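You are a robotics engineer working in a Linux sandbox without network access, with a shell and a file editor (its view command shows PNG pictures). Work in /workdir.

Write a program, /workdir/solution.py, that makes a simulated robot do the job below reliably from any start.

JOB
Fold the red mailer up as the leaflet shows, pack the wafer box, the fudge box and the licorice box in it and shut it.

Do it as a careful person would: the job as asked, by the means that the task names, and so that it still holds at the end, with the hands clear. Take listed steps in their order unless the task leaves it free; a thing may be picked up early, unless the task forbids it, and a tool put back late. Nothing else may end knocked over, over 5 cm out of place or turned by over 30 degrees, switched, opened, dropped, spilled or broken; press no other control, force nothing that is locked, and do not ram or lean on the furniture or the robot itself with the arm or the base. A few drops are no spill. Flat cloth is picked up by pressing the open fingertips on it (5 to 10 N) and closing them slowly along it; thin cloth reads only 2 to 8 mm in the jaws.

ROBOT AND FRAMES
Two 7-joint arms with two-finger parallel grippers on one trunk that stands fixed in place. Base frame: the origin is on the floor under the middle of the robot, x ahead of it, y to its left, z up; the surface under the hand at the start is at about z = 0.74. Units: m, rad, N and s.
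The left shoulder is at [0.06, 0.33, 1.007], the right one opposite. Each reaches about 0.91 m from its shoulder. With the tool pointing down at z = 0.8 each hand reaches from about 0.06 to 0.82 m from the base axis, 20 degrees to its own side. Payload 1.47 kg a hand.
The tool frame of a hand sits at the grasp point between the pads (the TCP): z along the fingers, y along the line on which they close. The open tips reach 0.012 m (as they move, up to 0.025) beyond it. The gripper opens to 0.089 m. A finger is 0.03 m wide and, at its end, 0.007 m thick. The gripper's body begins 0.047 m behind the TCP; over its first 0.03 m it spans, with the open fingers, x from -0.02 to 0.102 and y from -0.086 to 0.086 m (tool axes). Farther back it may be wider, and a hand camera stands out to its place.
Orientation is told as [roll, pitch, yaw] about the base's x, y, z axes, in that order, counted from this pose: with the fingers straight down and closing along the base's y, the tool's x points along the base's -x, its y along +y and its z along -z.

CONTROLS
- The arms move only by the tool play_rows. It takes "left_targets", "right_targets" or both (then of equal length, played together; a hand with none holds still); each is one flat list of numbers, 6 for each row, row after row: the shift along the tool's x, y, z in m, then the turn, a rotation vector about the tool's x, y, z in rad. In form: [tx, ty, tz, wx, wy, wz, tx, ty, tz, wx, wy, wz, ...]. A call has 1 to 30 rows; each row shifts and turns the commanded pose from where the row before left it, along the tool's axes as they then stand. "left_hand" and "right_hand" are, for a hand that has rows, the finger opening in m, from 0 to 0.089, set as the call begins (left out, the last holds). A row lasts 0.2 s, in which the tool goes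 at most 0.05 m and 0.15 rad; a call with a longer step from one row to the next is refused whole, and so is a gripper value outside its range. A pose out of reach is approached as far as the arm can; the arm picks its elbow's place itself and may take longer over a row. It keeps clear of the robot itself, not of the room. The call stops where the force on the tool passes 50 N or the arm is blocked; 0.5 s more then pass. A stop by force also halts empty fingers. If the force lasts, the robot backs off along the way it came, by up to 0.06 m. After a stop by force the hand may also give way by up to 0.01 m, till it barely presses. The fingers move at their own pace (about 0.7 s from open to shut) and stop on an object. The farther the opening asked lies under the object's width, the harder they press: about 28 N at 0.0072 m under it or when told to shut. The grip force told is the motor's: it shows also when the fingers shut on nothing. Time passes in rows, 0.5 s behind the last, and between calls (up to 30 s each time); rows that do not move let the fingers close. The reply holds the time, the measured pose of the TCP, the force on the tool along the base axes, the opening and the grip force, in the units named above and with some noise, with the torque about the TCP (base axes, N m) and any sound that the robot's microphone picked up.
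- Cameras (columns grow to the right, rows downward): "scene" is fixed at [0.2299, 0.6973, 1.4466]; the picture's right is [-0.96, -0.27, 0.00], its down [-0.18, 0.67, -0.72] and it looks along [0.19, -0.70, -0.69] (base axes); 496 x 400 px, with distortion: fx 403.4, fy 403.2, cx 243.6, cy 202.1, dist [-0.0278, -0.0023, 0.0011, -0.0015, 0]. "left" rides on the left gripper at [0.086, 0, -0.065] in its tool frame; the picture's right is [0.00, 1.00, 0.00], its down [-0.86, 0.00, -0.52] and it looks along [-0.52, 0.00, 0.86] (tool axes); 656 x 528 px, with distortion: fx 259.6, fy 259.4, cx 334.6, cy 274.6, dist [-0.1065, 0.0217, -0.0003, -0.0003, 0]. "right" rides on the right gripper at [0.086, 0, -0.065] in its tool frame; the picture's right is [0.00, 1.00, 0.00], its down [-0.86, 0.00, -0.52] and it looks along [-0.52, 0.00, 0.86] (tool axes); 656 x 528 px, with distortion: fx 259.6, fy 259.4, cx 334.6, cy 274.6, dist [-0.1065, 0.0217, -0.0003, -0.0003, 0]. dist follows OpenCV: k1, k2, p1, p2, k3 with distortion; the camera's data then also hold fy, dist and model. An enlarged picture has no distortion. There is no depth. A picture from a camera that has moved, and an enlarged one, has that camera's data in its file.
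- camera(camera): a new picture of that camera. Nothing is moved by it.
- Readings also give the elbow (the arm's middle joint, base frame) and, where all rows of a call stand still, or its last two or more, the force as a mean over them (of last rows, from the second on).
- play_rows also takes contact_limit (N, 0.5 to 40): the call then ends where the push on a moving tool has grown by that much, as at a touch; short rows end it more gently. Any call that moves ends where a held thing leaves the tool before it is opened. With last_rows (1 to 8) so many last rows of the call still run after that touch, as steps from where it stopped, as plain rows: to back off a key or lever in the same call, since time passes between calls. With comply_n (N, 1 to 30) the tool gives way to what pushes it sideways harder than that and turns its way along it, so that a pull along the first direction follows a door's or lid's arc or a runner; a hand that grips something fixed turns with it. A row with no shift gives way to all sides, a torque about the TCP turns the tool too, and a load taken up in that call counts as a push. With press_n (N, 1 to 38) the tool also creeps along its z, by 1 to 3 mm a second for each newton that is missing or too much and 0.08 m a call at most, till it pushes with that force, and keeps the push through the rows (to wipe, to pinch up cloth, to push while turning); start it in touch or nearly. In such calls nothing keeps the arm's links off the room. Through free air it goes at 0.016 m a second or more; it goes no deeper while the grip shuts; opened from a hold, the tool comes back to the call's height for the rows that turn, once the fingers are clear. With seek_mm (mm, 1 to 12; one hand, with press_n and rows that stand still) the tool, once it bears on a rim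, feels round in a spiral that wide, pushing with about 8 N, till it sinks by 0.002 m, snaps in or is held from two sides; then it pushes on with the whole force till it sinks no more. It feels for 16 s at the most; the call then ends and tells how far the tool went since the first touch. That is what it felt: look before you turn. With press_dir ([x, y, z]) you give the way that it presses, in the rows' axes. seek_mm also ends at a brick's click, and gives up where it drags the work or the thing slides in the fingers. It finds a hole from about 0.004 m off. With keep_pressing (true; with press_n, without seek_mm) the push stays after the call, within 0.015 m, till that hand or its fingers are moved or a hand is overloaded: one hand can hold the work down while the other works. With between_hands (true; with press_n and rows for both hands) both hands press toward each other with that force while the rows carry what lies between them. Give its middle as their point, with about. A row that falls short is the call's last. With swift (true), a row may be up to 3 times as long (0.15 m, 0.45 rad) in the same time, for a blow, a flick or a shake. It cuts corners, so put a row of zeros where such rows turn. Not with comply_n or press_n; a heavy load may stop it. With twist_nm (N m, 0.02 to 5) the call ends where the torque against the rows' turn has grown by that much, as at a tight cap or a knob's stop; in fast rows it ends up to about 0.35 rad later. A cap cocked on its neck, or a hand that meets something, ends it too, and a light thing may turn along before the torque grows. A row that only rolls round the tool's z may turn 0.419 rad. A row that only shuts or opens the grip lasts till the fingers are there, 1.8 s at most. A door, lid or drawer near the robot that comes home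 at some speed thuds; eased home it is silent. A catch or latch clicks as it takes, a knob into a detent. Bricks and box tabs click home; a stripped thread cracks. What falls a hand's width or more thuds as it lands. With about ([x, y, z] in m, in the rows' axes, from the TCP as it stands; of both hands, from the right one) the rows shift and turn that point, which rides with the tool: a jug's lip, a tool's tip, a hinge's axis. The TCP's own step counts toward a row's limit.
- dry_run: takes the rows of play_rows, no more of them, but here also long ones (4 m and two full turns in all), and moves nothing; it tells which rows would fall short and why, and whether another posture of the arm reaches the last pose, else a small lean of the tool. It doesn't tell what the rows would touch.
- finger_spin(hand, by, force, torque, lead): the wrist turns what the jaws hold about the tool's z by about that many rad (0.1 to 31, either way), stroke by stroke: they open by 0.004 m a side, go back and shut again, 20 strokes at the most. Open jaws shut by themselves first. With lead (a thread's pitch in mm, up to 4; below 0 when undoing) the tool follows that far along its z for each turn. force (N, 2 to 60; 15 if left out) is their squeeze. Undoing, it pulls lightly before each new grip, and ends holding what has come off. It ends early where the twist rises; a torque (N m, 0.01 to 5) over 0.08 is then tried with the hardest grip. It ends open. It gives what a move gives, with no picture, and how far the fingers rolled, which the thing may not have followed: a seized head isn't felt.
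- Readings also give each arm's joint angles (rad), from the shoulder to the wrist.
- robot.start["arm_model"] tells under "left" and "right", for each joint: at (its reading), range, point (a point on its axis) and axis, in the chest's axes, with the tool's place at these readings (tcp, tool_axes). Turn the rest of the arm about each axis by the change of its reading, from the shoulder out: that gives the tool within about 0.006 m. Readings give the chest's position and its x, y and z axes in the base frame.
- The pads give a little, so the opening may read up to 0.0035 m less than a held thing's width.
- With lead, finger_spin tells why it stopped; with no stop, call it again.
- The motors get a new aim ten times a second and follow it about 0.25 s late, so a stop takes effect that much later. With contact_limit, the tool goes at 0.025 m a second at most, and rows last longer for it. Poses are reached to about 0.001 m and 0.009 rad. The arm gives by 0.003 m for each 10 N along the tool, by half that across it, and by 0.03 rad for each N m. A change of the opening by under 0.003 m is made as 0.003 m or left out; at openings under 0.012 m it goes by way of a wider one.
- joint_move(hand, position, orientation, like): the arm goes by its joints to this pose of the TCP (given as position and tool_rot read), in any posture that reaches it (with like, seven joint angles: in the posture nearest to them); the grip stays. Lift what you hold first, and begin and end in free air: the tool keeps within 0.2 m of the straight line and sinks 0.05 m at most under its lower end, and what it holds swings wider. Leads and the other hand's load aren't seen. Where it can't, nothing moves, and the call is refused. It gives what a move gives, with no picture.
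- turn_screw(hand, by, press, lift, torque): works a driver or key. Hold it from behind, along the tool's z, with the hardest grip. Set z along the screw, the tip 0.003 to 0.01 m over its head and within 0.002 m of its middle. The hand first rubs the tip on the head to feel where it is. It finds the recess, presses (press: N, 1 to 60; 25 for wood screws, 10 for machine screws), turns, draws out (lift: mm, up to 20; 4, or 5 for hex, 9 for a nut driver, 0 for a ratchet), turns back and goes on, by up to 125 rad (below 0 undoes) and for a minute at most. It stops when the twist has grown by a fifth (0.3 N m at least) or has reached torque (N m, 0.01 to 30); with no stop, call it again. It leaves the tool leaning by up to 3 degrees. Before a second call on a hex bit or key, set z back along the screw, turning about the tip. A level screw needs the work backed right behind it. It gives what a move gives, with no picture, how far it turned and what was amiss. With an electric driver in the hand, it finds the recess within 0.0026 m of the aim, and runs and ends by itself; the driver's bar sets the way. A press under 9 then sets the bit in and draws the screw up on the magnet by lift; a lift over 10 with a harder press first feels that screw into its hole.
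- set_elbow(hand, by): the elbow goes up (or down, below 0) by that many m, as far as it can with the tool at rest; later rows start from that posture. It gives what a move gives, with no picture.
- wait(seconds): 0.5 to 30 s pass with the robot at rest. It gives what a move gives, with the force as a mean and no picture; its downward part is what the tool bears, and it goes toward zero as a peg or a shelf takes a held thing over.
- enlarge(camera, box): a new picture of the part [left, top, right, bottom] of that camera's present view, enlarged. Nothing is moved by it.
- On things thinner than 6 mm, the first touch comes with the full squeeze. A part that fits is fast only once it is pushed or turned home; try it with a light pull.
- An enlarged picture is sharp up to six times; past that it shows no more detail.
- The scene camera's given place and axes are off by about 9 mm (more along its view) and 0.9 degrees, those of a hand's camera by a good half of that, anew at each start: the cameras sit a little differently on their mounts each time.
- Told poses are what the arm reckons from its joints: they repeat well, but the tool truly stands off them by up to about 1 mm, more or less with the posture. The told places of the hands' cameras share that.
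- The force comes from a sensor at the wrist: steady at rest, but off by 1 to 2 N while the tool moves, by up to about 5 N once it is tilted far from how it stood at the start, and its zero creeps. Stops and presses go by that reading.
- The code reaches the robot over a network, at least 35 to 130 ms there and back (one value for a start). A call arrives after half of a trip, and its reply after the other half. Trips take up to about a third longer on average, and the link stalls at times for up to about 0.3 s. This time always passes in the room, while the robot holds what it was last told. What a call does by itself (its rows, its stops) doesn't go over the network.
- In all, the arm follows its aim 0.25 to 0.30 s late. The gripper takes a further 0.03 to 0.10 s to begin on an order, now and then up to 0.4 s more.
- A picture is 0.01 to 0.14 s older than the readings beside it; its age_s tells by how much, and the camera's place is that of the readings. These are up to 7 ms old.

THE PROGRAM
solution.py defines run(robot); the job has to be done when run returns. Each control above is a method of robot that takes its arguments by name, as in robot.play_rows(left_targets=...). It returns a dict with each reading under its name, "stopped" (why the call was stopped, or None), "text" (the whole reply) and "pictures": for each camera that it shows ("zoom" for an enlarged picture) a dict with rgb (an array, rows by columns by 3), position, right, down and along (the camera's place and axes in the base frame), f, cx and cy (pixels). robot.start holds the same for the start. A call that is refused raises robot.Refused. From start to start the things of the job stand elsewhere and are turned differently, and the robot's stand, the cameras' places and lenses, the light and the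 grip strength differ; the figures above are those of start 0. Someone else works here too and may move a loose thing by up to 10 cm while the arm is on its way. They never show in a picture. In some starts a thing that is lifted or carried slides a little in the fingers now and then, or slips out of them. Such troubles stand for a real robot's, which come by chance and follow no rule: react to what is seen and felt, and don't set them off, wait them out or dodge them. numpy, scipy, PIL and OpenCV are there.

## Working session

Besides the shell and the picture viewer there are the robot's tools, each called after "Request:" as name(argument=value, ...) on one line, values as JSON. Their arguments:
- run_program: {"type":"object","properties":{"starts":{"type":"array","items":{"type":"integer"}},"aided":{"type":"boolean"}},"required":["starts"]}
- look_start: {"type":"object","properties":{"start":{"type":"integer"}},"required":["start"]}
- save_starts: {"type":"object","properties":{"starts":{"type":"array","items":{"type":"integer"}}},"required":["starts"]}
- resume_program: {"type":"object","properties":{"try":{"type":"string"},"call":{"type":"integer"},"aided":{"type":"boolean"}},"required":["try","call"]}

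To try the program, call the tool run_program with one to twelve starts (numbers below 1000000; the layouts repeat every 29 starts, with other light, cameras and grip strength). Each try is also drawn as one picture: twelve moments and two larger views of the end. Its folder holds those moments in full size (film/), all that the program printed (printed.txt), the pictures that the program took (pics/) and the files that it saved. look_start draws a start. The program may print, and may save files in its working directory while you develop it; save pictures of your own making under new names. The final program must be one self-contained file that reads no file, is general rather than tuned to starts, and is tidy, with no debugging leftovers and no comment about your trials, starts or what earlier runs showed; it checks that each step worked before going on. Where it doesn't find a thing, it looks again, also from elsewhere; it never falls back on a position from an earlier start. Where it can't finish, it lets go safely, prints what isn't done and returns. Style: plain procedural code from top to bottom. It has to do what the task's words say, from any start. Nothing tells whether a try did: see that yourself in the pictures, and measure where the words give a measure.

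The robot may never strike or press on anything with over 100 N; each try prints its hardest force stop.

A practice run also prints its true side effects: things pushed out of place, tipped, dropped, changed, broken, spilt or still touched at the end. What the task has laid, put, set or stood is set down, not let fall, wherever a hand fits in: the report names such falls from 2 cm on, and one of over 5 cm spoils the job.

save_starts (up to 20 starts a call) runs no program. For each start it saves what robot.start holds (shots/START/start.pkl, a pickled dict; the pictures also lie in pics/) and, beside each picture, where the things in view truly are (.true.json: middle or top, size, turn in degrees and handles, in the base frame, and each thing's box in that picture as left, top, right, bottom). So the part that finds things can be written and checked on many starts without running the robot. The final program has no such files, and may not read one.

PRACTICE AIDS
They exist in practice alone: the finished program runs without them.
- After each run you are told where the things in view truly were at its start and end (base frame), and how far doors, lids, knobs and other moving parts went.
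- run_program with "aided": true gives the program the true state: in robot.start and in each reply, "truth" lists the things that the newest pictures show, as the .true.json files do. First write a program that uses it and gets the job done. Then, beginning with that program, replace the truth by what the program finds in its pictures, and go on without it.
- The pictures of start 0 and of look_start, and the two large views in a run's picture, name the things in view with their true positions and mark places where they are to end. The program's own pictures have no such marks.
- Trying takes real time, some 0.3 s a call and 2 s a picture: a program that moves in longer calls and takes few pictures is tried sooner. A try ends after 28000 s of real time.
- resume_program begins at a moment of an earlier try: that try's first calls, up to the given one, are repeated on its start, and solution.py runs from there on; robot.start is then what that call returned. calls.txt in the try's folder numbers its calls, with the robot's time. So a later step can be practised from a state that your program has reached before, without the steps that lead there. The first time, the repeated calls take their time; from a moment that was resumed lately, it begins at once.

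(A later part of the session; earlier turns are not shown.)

View /workdir/tmp/m.png

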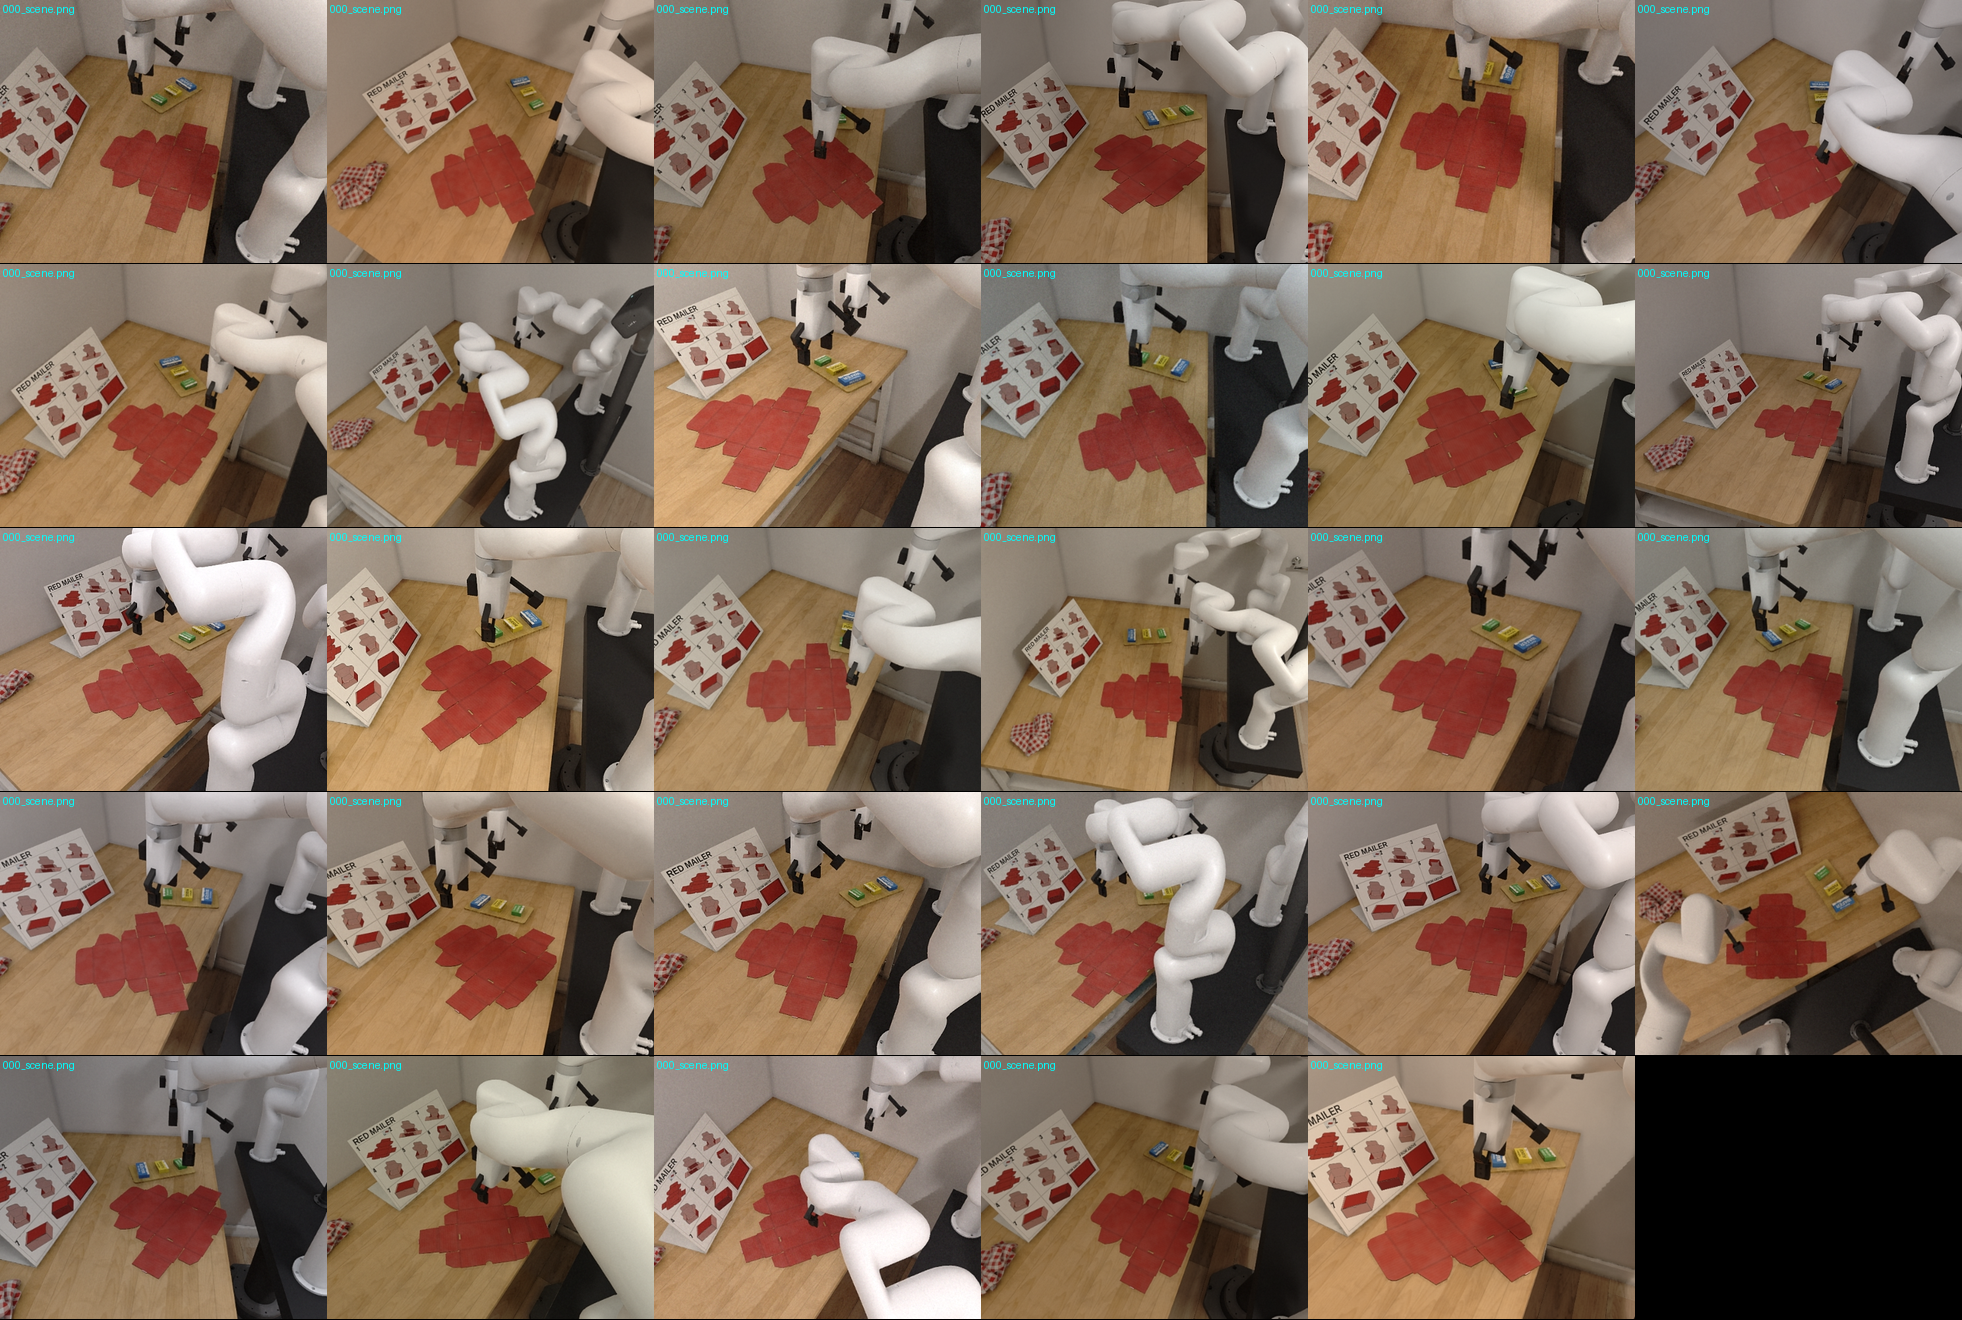

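```bash
cd /workdir && ls && cat lib.py
```

```text
__pycache__
e1.py
geo.py
kin.py
lib.py
lib0.py
lib1.py
mont.py
pics
runs
shots
solution.py
start0
tmp
vis.py
import numpy as np, cv2, json, pickle, time
from scipy.spatial.transform import Rotation as Rot
from PIL import Image
np.set_printoptions(precision=2, suppress=True, linewidth=200)
R0 = np.diag([-1.0, 1.0, -1.0])
TIP=24.2; ZT=0.740
L,R_='left','right'
def rot_of(rpy): return Rot.from_euler('xyz', rpy).as_matrix() @ R0
def rpy_of(R): return Rot.from_matrix(R @ R0.T).as_euler('xyz')
def rv(v): return Rot.from_rotvec(v).as_matrix()
def rvec(R): return Rot.from_matrix(R).as_rotvec()
def cosd(a): return np.cos(np.radians(a))
def sind(a): return np.sin(np.radians(a))
S={}
def init(robot):
    S['robot']=robot; S['st']=robot.start
    if 'left_position' not in S['st']: S['st']=robot.wait(seconds=0.5)
    for h in ('left','right'): S[h]=meas(h)
def meas(h): return np.array(S['st'][h+'_position']), rot_of(S['st'][h+'_tool_rot'])
def rows_for(pose, poses):
    p,R=pose; out=[]
    for q,Q in poses:
        out+=list(R.T@(q-p))+list(rvec(R.T@Q)); p,R=q,Q
    return [float(x) for x in out]
def interp(a,b,n):
    w=rvec(a[1].T@b[1])
    return [(a[0]+(b[0]-a[0])*(i+1)/n, a[1]@rv(w*(i+1)/n)) for i in range(n)]
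def extra(r):
    return [l for l in r['text'].split('\n') if not l.startswith(('stops so far','t: ','left_','right_','chest ','left joints allow','right joints allow'))]
def move(h,poses,step=30,turn=0.12,grip=None,slack=0.015,**opts):
    fine=[]; cur=S[h]
    for nxt in poses:
        n=int(max(1,np.ceil(np.linalg.norm(nxt[0]-cur[0])*1000/step),np.ceil(np.linalg.norm(rvec(cur[1].T@nxt[1]))/turn)))
        fine+=interp(cur,nxt,n); cur=nxt
    while fine:
        part=fine[:30]; kw=dict(opts); kw[h+'_targets']=rows_for(S[h],part)
        if grip is not None: kw[h+'_hand']=grip/1000
        r=S['robot'].play_rows(**kw); S['st']=r; S[h]=part[-1]
        e=[l for l in extra(r) if 'left the tool' not in l]
        if e and not (r['stopped'] and 'as much as was asked' in r['stopped'] and len(e)==1): print('TEXT',' / '.join(e)[:300])
        if r['stopped'] or 'press_n' in opts: S[h]=meas(h)
        elif np.linalg.norm(meas(h)[0]-S[h][0])>slack or 'out of reach' in r['text']: raise RuntimeError('SHORT %s %s %s'%(h,(meas(h)[0]-S[h][0])*1000,r[h+'_joint angles']))
        if r['stopped'] and 'left the tool' in r['stopped']:
            k=int(np.argmin([np.linalg.norm(q-S[h][0])+0.2*np.linalg.norm(rvec(Q.T@S[h][1])) for q,Q in part]))
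            fine=interp(S[h],fine[k],2)+fine[k+1:]; continue
        if r['stopped']: break
        fine=fine[30:]
    return r
def wait(s=0.5):
    S['st']=S['robot'].wait(seconds=s); return S['st']
def grip(h,g,rows=4): return move(h,[S[h]]*rows,grip=g)
def hold(h,n=20,rows=8,tilt=0.2,**kw):
    e=np.array([0.06,0.33 if h=='left' else -0.33,0])-S[h][0]*[1,1,0]; e=tilt*e/np.linalg.norm(e)+[0,0,-1]; e/=np.linalg.norm(e)
    r=S['robot'].play_rows(**{h+'_targets':[0.]*6*rows},press_n=n,keep_pressing=True,press_dir=[float(x) for x in S[h][1].T@e],**kw); S['st']=r; S[h]=meas(h)
    if extra(r): print('HOLD',extra(r))
# ---- kinematics (zero pose of the arms)
def chain(h):
    s=1 if h=='right' else -1; y=-0.33*s
    pts=np.array([[.06,y,1.007],[.06,y,1.007],[.06,y,1.3],[.1125,y,1.3],[.035,y,1.6425],[.035,y,1.6425],[-.041,y,1.7395]])
    ax=np.array([[0,0,s],[0,1,0]]*3+[[0,0,s]],float)
    return pts,ax,np.array([-.041,y,1.8893]),np.diag([-1.,-1,1])
def fk(h,q):
    pts,ax,tcp,Rt=chain(h); R=np.eye(3); t=np.zeros(3); P=[];A=[]
    for i in range(7):
        P.append(R@pts[i]+t); A.append(R@ax[i]); Q=rv(ax[i]*q[i]); t=t+R@(pts[i]-Q@pts[i]); R=R@Q
    return np.array(P),np.array(A),R@tcp+t,R@Rt
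def ik(h,p,R,q3=0.0):
    s=1 if h=='right' else -1; w=p-R[:,2]*0.247
    q=np.array([s*np.arctan2(w[1]+0.33*s,w[0]-0.06),0.2,q3,2.1,0,0.9,0]); free=[0,1,3,4,5,6]
    Q=fk(h,q)[3]; d=Q.T@R; q[6]=s*np.arctan2(d[1,0]-d[0,1],d[0,0]+d[1,1])
    for k in range(80):
        P,A,t,Q=fk(h,q); e=np.r_[p-t,0.3*rvec(R@Q.T)]
        if np.linalg.norm(e)<1e-4: break
        J=np.vstack([np.cross(A,t-P).T,0.3*A.T])[:,free]
        dq=J.T@np.linalg.solve(J@J.T+4e-4*np.eye(6),e); q[free]+=dq*min(1,0.3/np.abs(dq).max())
    q[6]=(q[6]+np.pi)%(2*np.pi)-np.pi
    return q,np.linalg.norm(e)
def jump(h,pose,q3=0.0):
    q,e=ik(h,*pose,q3)
    r=S['robot'].joint_move(hand=h,position=[float(x) for x in pose[0]],orientation=[float(x) for x in rpy_of(pose[1])],like=[float(x) for x in np.clip(q,-3.0,3.0)]); S['st']=r; S[h]=meas(h)
    if extra(r) or np.abs(q-r[h+'_joint angles']).max()>0.3: print('JUMP',h,q,r[h+'_joint angles'],extra(r))
# ---- mailer frame, mm
def ori(yaw,lean_u=0,lean_v=0):
    return rv(np.radians([-lean_v,lean_u,0.]))@rv([0,0,np.radians(yaw)])@R0
def tip(u,v,z,O,t=(0,0,TIP)):
    R=S['M']@O
    return (S['o']+(S['M']@np.array([u,v,z])-R@np.array(t))/1000,R)
def tip_now(h,t=(0,0,TIP)):
    p,R=meas(h); return S['M'].T@((p-S['o'])*1000+R@np.array(t))
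def force(h): return S['M'].T@np.array(S['st'][h+'_ft_force'])
def shift(h,du=0,dv=0,dz=0): return (S[h][0]+S['M']@np.array([du,dv,dz])/1000,S[h][1])
def tl(g): return (0,0,float(np.interp(g,[0,20,50,65,89],[24.2,25.2,22.8,19.7,12])))
def lead(O,d): return (15.4*np.sign(O[:,0]@np.array(d,float)),0,TIP)
def at(H,d,r,z,O,N): return tip(H[0]+d[0]*r,H[1]+d[1]*r,z,O,N)
def radial(h,H,d,N):
    p=tip_now(h,N); return (p[:2]-H)@d,p[2]
def place_hold(h,u,v,O,n=26,z=3,top=50,g=0):
    c=np.array([[x,y,0] for x in(-15.4,15.4) for y in(-4.7-g/2,4.7+g/2)]); low=-(c@O.T)[:,2].min(); t=tl(g)
    move(h,[tip(u,v,z+low+top,O,t),tip(u,v,z+low+6,O,t)],grip=g)
    move(h,[tip(u,v,z+low-6,O,t)],step=2,contact_limit=4)
    hold(h,n)
def unhold(h,dz=80):
    move(h,[shift(h,dz=dz)],slack=0.04); S[h]=meas(h)
def first_lift(h,H,d,L,yaw,n=10,top=33,dz=-2,rows=16,stay=False):
    H=np.array(H,float); d=np.array(d,float); O=ori(yaw,-2*d[0],-2*d[1]); N=lead(O,[-d[0],-d[1],0])
    move(h,[at(H,d,L+6,40,O,N),at(H,d,L+6,8,O,N)],grip=0)
    move(h,[at(H,d,L+6,-6,O,N)],step=2,contact_limit=2)
    z0=tip_now(h,N)[2]
    move(h,[at(H,d,L+6,z0+0.8,O,N)])
    move(h,[at(H,d,L-8,z0+0.8,O,N)],step=1,contact_limit=3)
    r0,z1=radial(h,H,d,N); move(h,[at(H,d,r0+1,z0+0.8,O,N),at(H,d,r0+0.5,z0+dz,O,N)])
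    e=[float(x) for x in O.T@np.array([-d[0],-d[1],0])]
    move(h,[S[h]]*5+[at(H,d,L*np.cos(a)+r0+0.5-L,z0+dz+L*np.sin(a),O,N) for a in np.radians(np.linspace(0,1,rows+1)[1:]**1.3*top)],press_n=n,press_dir=e)
    print('r0 %.1f z0 %.1f'%(r0,z0),end=' '); rep('lifted',h,N); ok=force(h)[:2]@d>1.5
    if stay and ok: return z0,O,N,ok
    move(h,[shift(h,10*d[0],10*d[1],0),at(H,d,L+16,z0+L*np.sin(np.radians(top)),O,N)]); S[h]=meas(h)
    return z0,O,N,ok
def corner_at(th,L,depth):
    a=np.radians(th); rc=L if th<90 else L-depth
    r=rc*np.cos(a)+1.5*np.sin(a); z=1.5+rc*np.sin(a)-1.5*np.cos(a)
    return r,(z-depth if th<90 else z)
def swing(h,H,d,L,O,N,a0,a1,z0,depth=15):
    H=np.array(H,float); d=np.array(d,float); P=[]
    d0=min(depth,corner_at(a0,L,0)[1]-z0-1)
    for b in np.linspace(a0,a1,int(abs(a1-a0)/6)+2):
        dep=np.interp(b,[45,75],[d0,depth]) if a0<45 else depth
        r,z=corner_at(b,L,dep)
        P.append(at(H,d,r-np.interp(b,[20,70],[4,1.5]),z,O,N))
    r,z=corner_at(a0,L,d0 if a0<45 else depth)
    move(h,[at(H,d,r+8,max(z,tip_now(h,N)[2]),O,N),at(H,d,r+8,z,O,N)]+P)
# ---- truth aids
SHORTN=lambda k:k.replace('left ','L').replace('right ','R').replace(' wall','').replace('wall ','').replace(' ','').replace('frontear','fe').replace('backear','be').replace('lidwing','w').replace('tuckflap','tuck')
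def truth(r=None):
    return {t['name'].replace('red mailer ',''):t for t in (r or S['st']).get('truth',[])}
def angles(r=None): return {SHORTN(k):t['now'] for k,t in truth(r).items() if 'now' in t}
def snap(cam='scene'):
    r=S['robot'].camera(camera=cam); S['pic']=r; S['st']['truth']=r.get('truth',[]); return r
def frame_from_truth():
    T=truth(); m=T['red mailer']; c=np.array(m['centre']); a=np.radians(m['yaw']+90); num=0; den=0
    R=rv([0,0,a])
    for k,(u,v) in {'front wall':(-51.5,0),'back wall':(51.5,0),'left outer wall':(0,93.4),'right outer wall':(0,-93.4)}.items():
        if k in T:
            d=R.T@(np.array(T[k]['pivot'])-c)*1000; num+=u*d[1]-v*d[0]; den+=u*u+v*v
    a+=num/(den+12000)
    S['o']=np.array([c[0],c[1],ZT]); S['M']=rv([0,0,a]); print('frame %.3f %.3f %.1f'%(c[0],c[1],np.degrees(a)))
def locate():
    snap('scene'); frame_from_truth()
def rep(tag,h,t=(0,0,TIP)):
    A=angles(); m=truth().get('red mailer')
    mm=(S['M'].T@(np.array(m['centre'])-S['o'])*1000).round(0) if m else None
    print(tag,tip_now(h,t).round(0),'F',force(h).round(1),' '.join('%s=%.0f'%(k,v) for k,v in sorted(A.items()) if abs(v)>1.5 and k not in S.get('mute',())),mm,m and (m['yaw'],m['tilt']))
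def post(h): print(h,np.array(S['st'][h+'_joint angles']),np.array(S['st'][h+'_elbow']))
def endpos():
    A=angles(); a=np.radians(np.cumsum([A.get('back',0),A.get('lid',0),A.get('tuck',0)]))
    L=np.array([63.1,100,55.6]); return 51.5+L@np.cos(a),1.5+L@np.sin(a),a[-1]
def sweep(v,H,O,N,z0,angs,inter):
    ue,ze,_=endpos(); print('end %.0f %.0f'%(ue,ze))
    move('left',[tip(ue+12,v,max(tip_now(L,N)[2],ze),O,N),tip(ue+10,v,z0+max(1.5,ze-20),O,N)])
    move('left',[tip(ue-15,v,z0+max(1.5,ze-20),O,N)],step=1,contact_limit=1.5)
    u0=tip_now('left',N)[0]; r=np.hypot(u0-H,ze); a0=np.degrees(np.arctan2(ze,u0-H))
    back=[]
    for th in angs:
        if th<a0: continue
        P=[]
        for b in np.linspace(a0,th,6)[1:]:
            rr=r-np.interp(b,*inter); dz=np.interp(b,[0,30,60,90,140],[min(20,ze-z0-1.5)]*2+[20,20,0])
            P.append(tip(H+rr*cosd(b),v,rr*sind(b)-dz,O,N))
        move('left',P,step=12); a0=th; back=P[::-1]+back
        rep('th%d'%th,'left',N)
    return back
def W(h): return '%.1f/%.0f'%(S['st'][h+'_gripper_width']*1000,S['st'][h+'_gripper_force'])
def ear(h,s,th,gmin=10,dwell=3,log=False):
    sg=1 if h==L else -1; z=38
    uw=51.5+z/np.tan(np.radians(th))
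    def P(w,v,g,dz=0):
        O=ori(90*sg,0,sg*np.interp(v,[90,122],[62,56]))@rv([0,0,np.radians(10*sg if s>0 else 0)])
        return tip(s*(uw-(w-g/2)),sg*v,z+dz,O,(15.4,0,tl(g)[2]))
    move(h,[P(-25,165,46,25),P(-25,122,46)],grip=46)
    move(h,[P(w,v,46) for w,v in ((10,120),(26,108),(33,90),(33,83))],step=8)
    for g,v in ((33,72),(25,66),(17,64),(gmin,64)):
        move(h,[P(g+0.5,v,g)]*2,grip=g)
        if log: rep('g'+W(h),h)
    wait(dwell); rep('shut '+W(h),h)
    move(h,[P(26,72,32),P(32,85,32),P(32,110,32),P(32,165,32,25)],step=12,grip=32)
def base_hold(h,n=26):
    sg=1 if h==L else -1; O=ori(8*sg,-6,8*sg)
    jump(h,tip(-5,48*sg,130,O),0.5*sg); place_hold(h,0,48*sg,O,n,top=70)
def raise_side(h,log=True,n=14):
    sg=1 if h==L else -1; N=(15.4,0,TIP); O=lambda l:ori(90*sg,0,l*sg)
    for k in range(3):
        z0,_,_,ok=first_lift(h,(0,163*sg),(0,sg),64,90*sg,n=n,top=36,rows=16,stay=True)
        if ok: break
    else: return
    P=lambda v,z,l,u=-8:tip(u,sg*v,z,O(l),N)
    for k in ((200,49,2,0),(184,48,2,0),(166,44,2,0),(186,42,30),(184,40,60)):
        move(h,[P(*k)],step=8,slack=0.04)
        if log: rep('v%d'%k[0],h,N)
    for A in ((30,45),(60,75),(90,105)):
        move(h,[P(93.4+102*cosd(a),1.5+102*sind(a),62,-16) for a in A],step=14,slack=0.04)
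        if log: rep('a%d'%A[-1],h,N)
    wait(3); move(h,[P(100,135,62,-16),P(215,150,62,-16)],slack=0.04); S[h]=meas(h); snap(h); rep('side rest',h,N)
def roll_side(h,log=True):
    sg=1 if h==L else -1
    P=lambda w,z,g:tip(np.interp(z,[35,56],[17,5]),sg*(w+g/2),z,ori(180,-np.interp(z,[35,56],[38,42]),0),tl(g))
    jump(h,P(190,150,54),0.3*sg); post(h)
    for g,pts in ((54,[(185,90),(100,104),(66,104)]),(54,[(52,92),(48,76),(48,56)]),(44,[(52,42)]),(30,[(66,34)]),(18,[(78,31)]*2),(9,[(85.5,30)]*4)):
        move(h,[P(w,z,g) for w,z in pts],step=10,grip=g)
        if log: rep('g%d '%g+W(h),h,tl(g))
    for z in range(24,8,-2):
        r=move(h,[P(85.5,z,9)]); rep('z%d '%z+W(h),h)
        if 'click' in r['text'] or force(h)[2]>30: print(repr(r.get('heard'))); return True
def rim_hold(h,n=24):
    sg=1 if h==L else -1; O=ori(-90*sg,0,15*sg)
    jump(h,tip(-30,125*sg,170,O),0.5*sg); place_hold(h,-22,103.4*sg,O,n,z=60,top=50,g=34)
def wing(h,gmin=10,dwell=3,log=True):
    sg=1 if h==L else -1; O=ori(90*sg,0,sg*64)
    P=lambda w,v,g,dz=0:tip(52.5-(w-g/2),sg*v,132+dz,O,(15.4,0,tl(g)[2]))
    jump(h,P(-25,175,50,25),0 if h==L else -0.6); post(h)
    move(h,[P(-25,160,50),P(-25,120,50)],grip=50)
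    for pts in (((10,118),),((30,102),(37,82),(37,75))):
        move(h,[P(w,v,50) for w,v in pts],step=8)
        if log: rep('w',h)
    for g,v in ((35,64),(25,58),(17,56),(gmin,56)):
        move(h,[P(g+0.5,v,g)]*2,grip=g)
        if log: rep('g'+W(h),h)
    wait(dwell); rep('shut '+W(h),h)
    move(h,[P(26,64,32),P(32,77,32),P(32,102,32),P(32,170,32,25)],step=12,grip=32); rep('wing rest',h)
def tuck(h,log=True):
    O=ori(180); A=lambda t,d=0:tip(52.5-55.6*sind(t),0,164.6+55.6*cosd(t)+1.5*sind(t)-d,O)
    jump(h,A(15,-40)); post(h); move(h,[A(15,-8)],grip=0); move(h,[A(15,10)],step=1,contact_limit=2); rep('touch',h)
    move(h,[A(t,np.interp(t,[18,60],[3,0.5])) for t in (18,24,32,45,60,75,88,100)],step=5); rep('down',h)
    move(h,[A(80,-4),A(50,-6),A(40,-20)]); rep('rest',h)
def shut(h,log=True,tau=116):
    sg=1 if h==L else -1; v=15*sg; yaw=-90*sg
    def P(lam,lean,g,s=None,dz=0):
        a=np.array([sind(lam),-cosd(lam)]); n=np.array([cosd(lam),sind(lam)]); e=g*np.array([cosd(lean),sind(lean)])
        if s is None:
            m=np.array([cosd(lam+tau),sind(lam+tau)]); s=(1.5+m@(e-1.5*n))/(m@a)
        c=np.array([51.5,64.6])-(100-s)*a+1.5*n-e/2
        return tip(c[0],v,c[1]+dz,ori(yaw,-lean,0),tl(g)),s
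    Q=lambda *a,**k:P(*a,**k)[0]
    jump(h,Q(-3,0,48,dz=90),0.3*sg); post(h)
    move(h,[Q(-3,0,48,dz=60)],grip=48); move(h,[Q(-3,0,48,dz=20),Q(-2,0,48)],step=8); rep('in',h)
    for A in ((0,10),(20,32),(45,55),(60,),(64,),(68,)):
        move(h,[Q(l,max(0,l-32),42) for l in A],step=6,grip=42)
        if log: rep('lam%d'%A[-1],h)
    s=P(68,36,42)[1]; print(s)
    for g,A in ((42,((70,18,s),(72,0,s))),(58,((74,0,36),(76,0,34),(78,0,32))),(58,((84,0,30),))):
        move(h,[Q(l,a,g,s) for l,a,s in A],step=6,grip=g)
        if log: rep('lam%d'%A[-1][0],h)
    for l in (88,90,92,94,96,98):
        r=move(h,[Q(l,0,58,28)]); rep('lam%d'%l,h)
        if force(h)[2]>12: break
    move(h,[shift(h,dz=60)]); wait(3); snap(); rep('up',h)
GOODS={'licorice':(40,18,10,(8,-29),0),'fudge':(44,20,12,(8,29),0),'wafer':(44,18,7,(5,0),90)}
def pack(name,c,yaw):
    h=R_; w,ht,zt,(u,v),ypl=GOODS[name]; t=tl(w)
    p=S['M'].T@(np.array(c)-S['o'])*1000; psi=np.degrees(np.arctan2(S['M'][1,0],S['M'][0,0]))
    az=np.degrees(np.arctan2(c[1]+0.33,c[0]-0.06))
    y=(yaw-psi+180)%180-180
    if ypl==0: y=y if y+psi<az-25 else y-180
    else: y=y+180 if y+180+psi>az+25 else y+360
    O=ori(y)@rv([0,np.radians(-18 if ypl==0 else 0),0]); print(name,y,O[:,2])
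    jump(h,tip(p[0],p[1],130,O,t),-0.3); post(h)
    move(h,[tip(p[0],p[1],50,O,t)],grip=w+22); move(h,[tip(p[0],p[1],9+zt,O,t)],step=8)
    grip(h,w-3,6); print(W(h)); move(h,[shift(h,dz=110)]); print(W(h))
    O=ori(ypl,-18 if ypl==0 else -20,0)
    jump(h,tip(u-30,v,125,O,t),-0.3); post(h); move(h,[tip(u-12,v,88,O,t),tip(u,v,60,O,t)],step=15)
    zf=3+zt if ypl==0 else 37
    move(h,[tip(u,v,zf+8,O,t)],step=8); rep('low '+W(h),h,t)
    move(h,[tip(u,v,zf-3,O,t)],step=1,contact_limit=2); rep('down',h,t)
    move(h,[shift(h,dz=1)]*3,grip=w+5); rep('open',h,t)
    move(h,[tip(u-2,v,62,O,t),tip(u-14,v,90,O,t),tip(u-40,v,130,O,t)],step=15); snap(h)
    T=truth()[name+' box']; print(S['M'].T@(np.array(T['centre'])-S['o'])*1000,T['yaw']-psi,T['tilt'],truth()['red mailer']['centre'])
```

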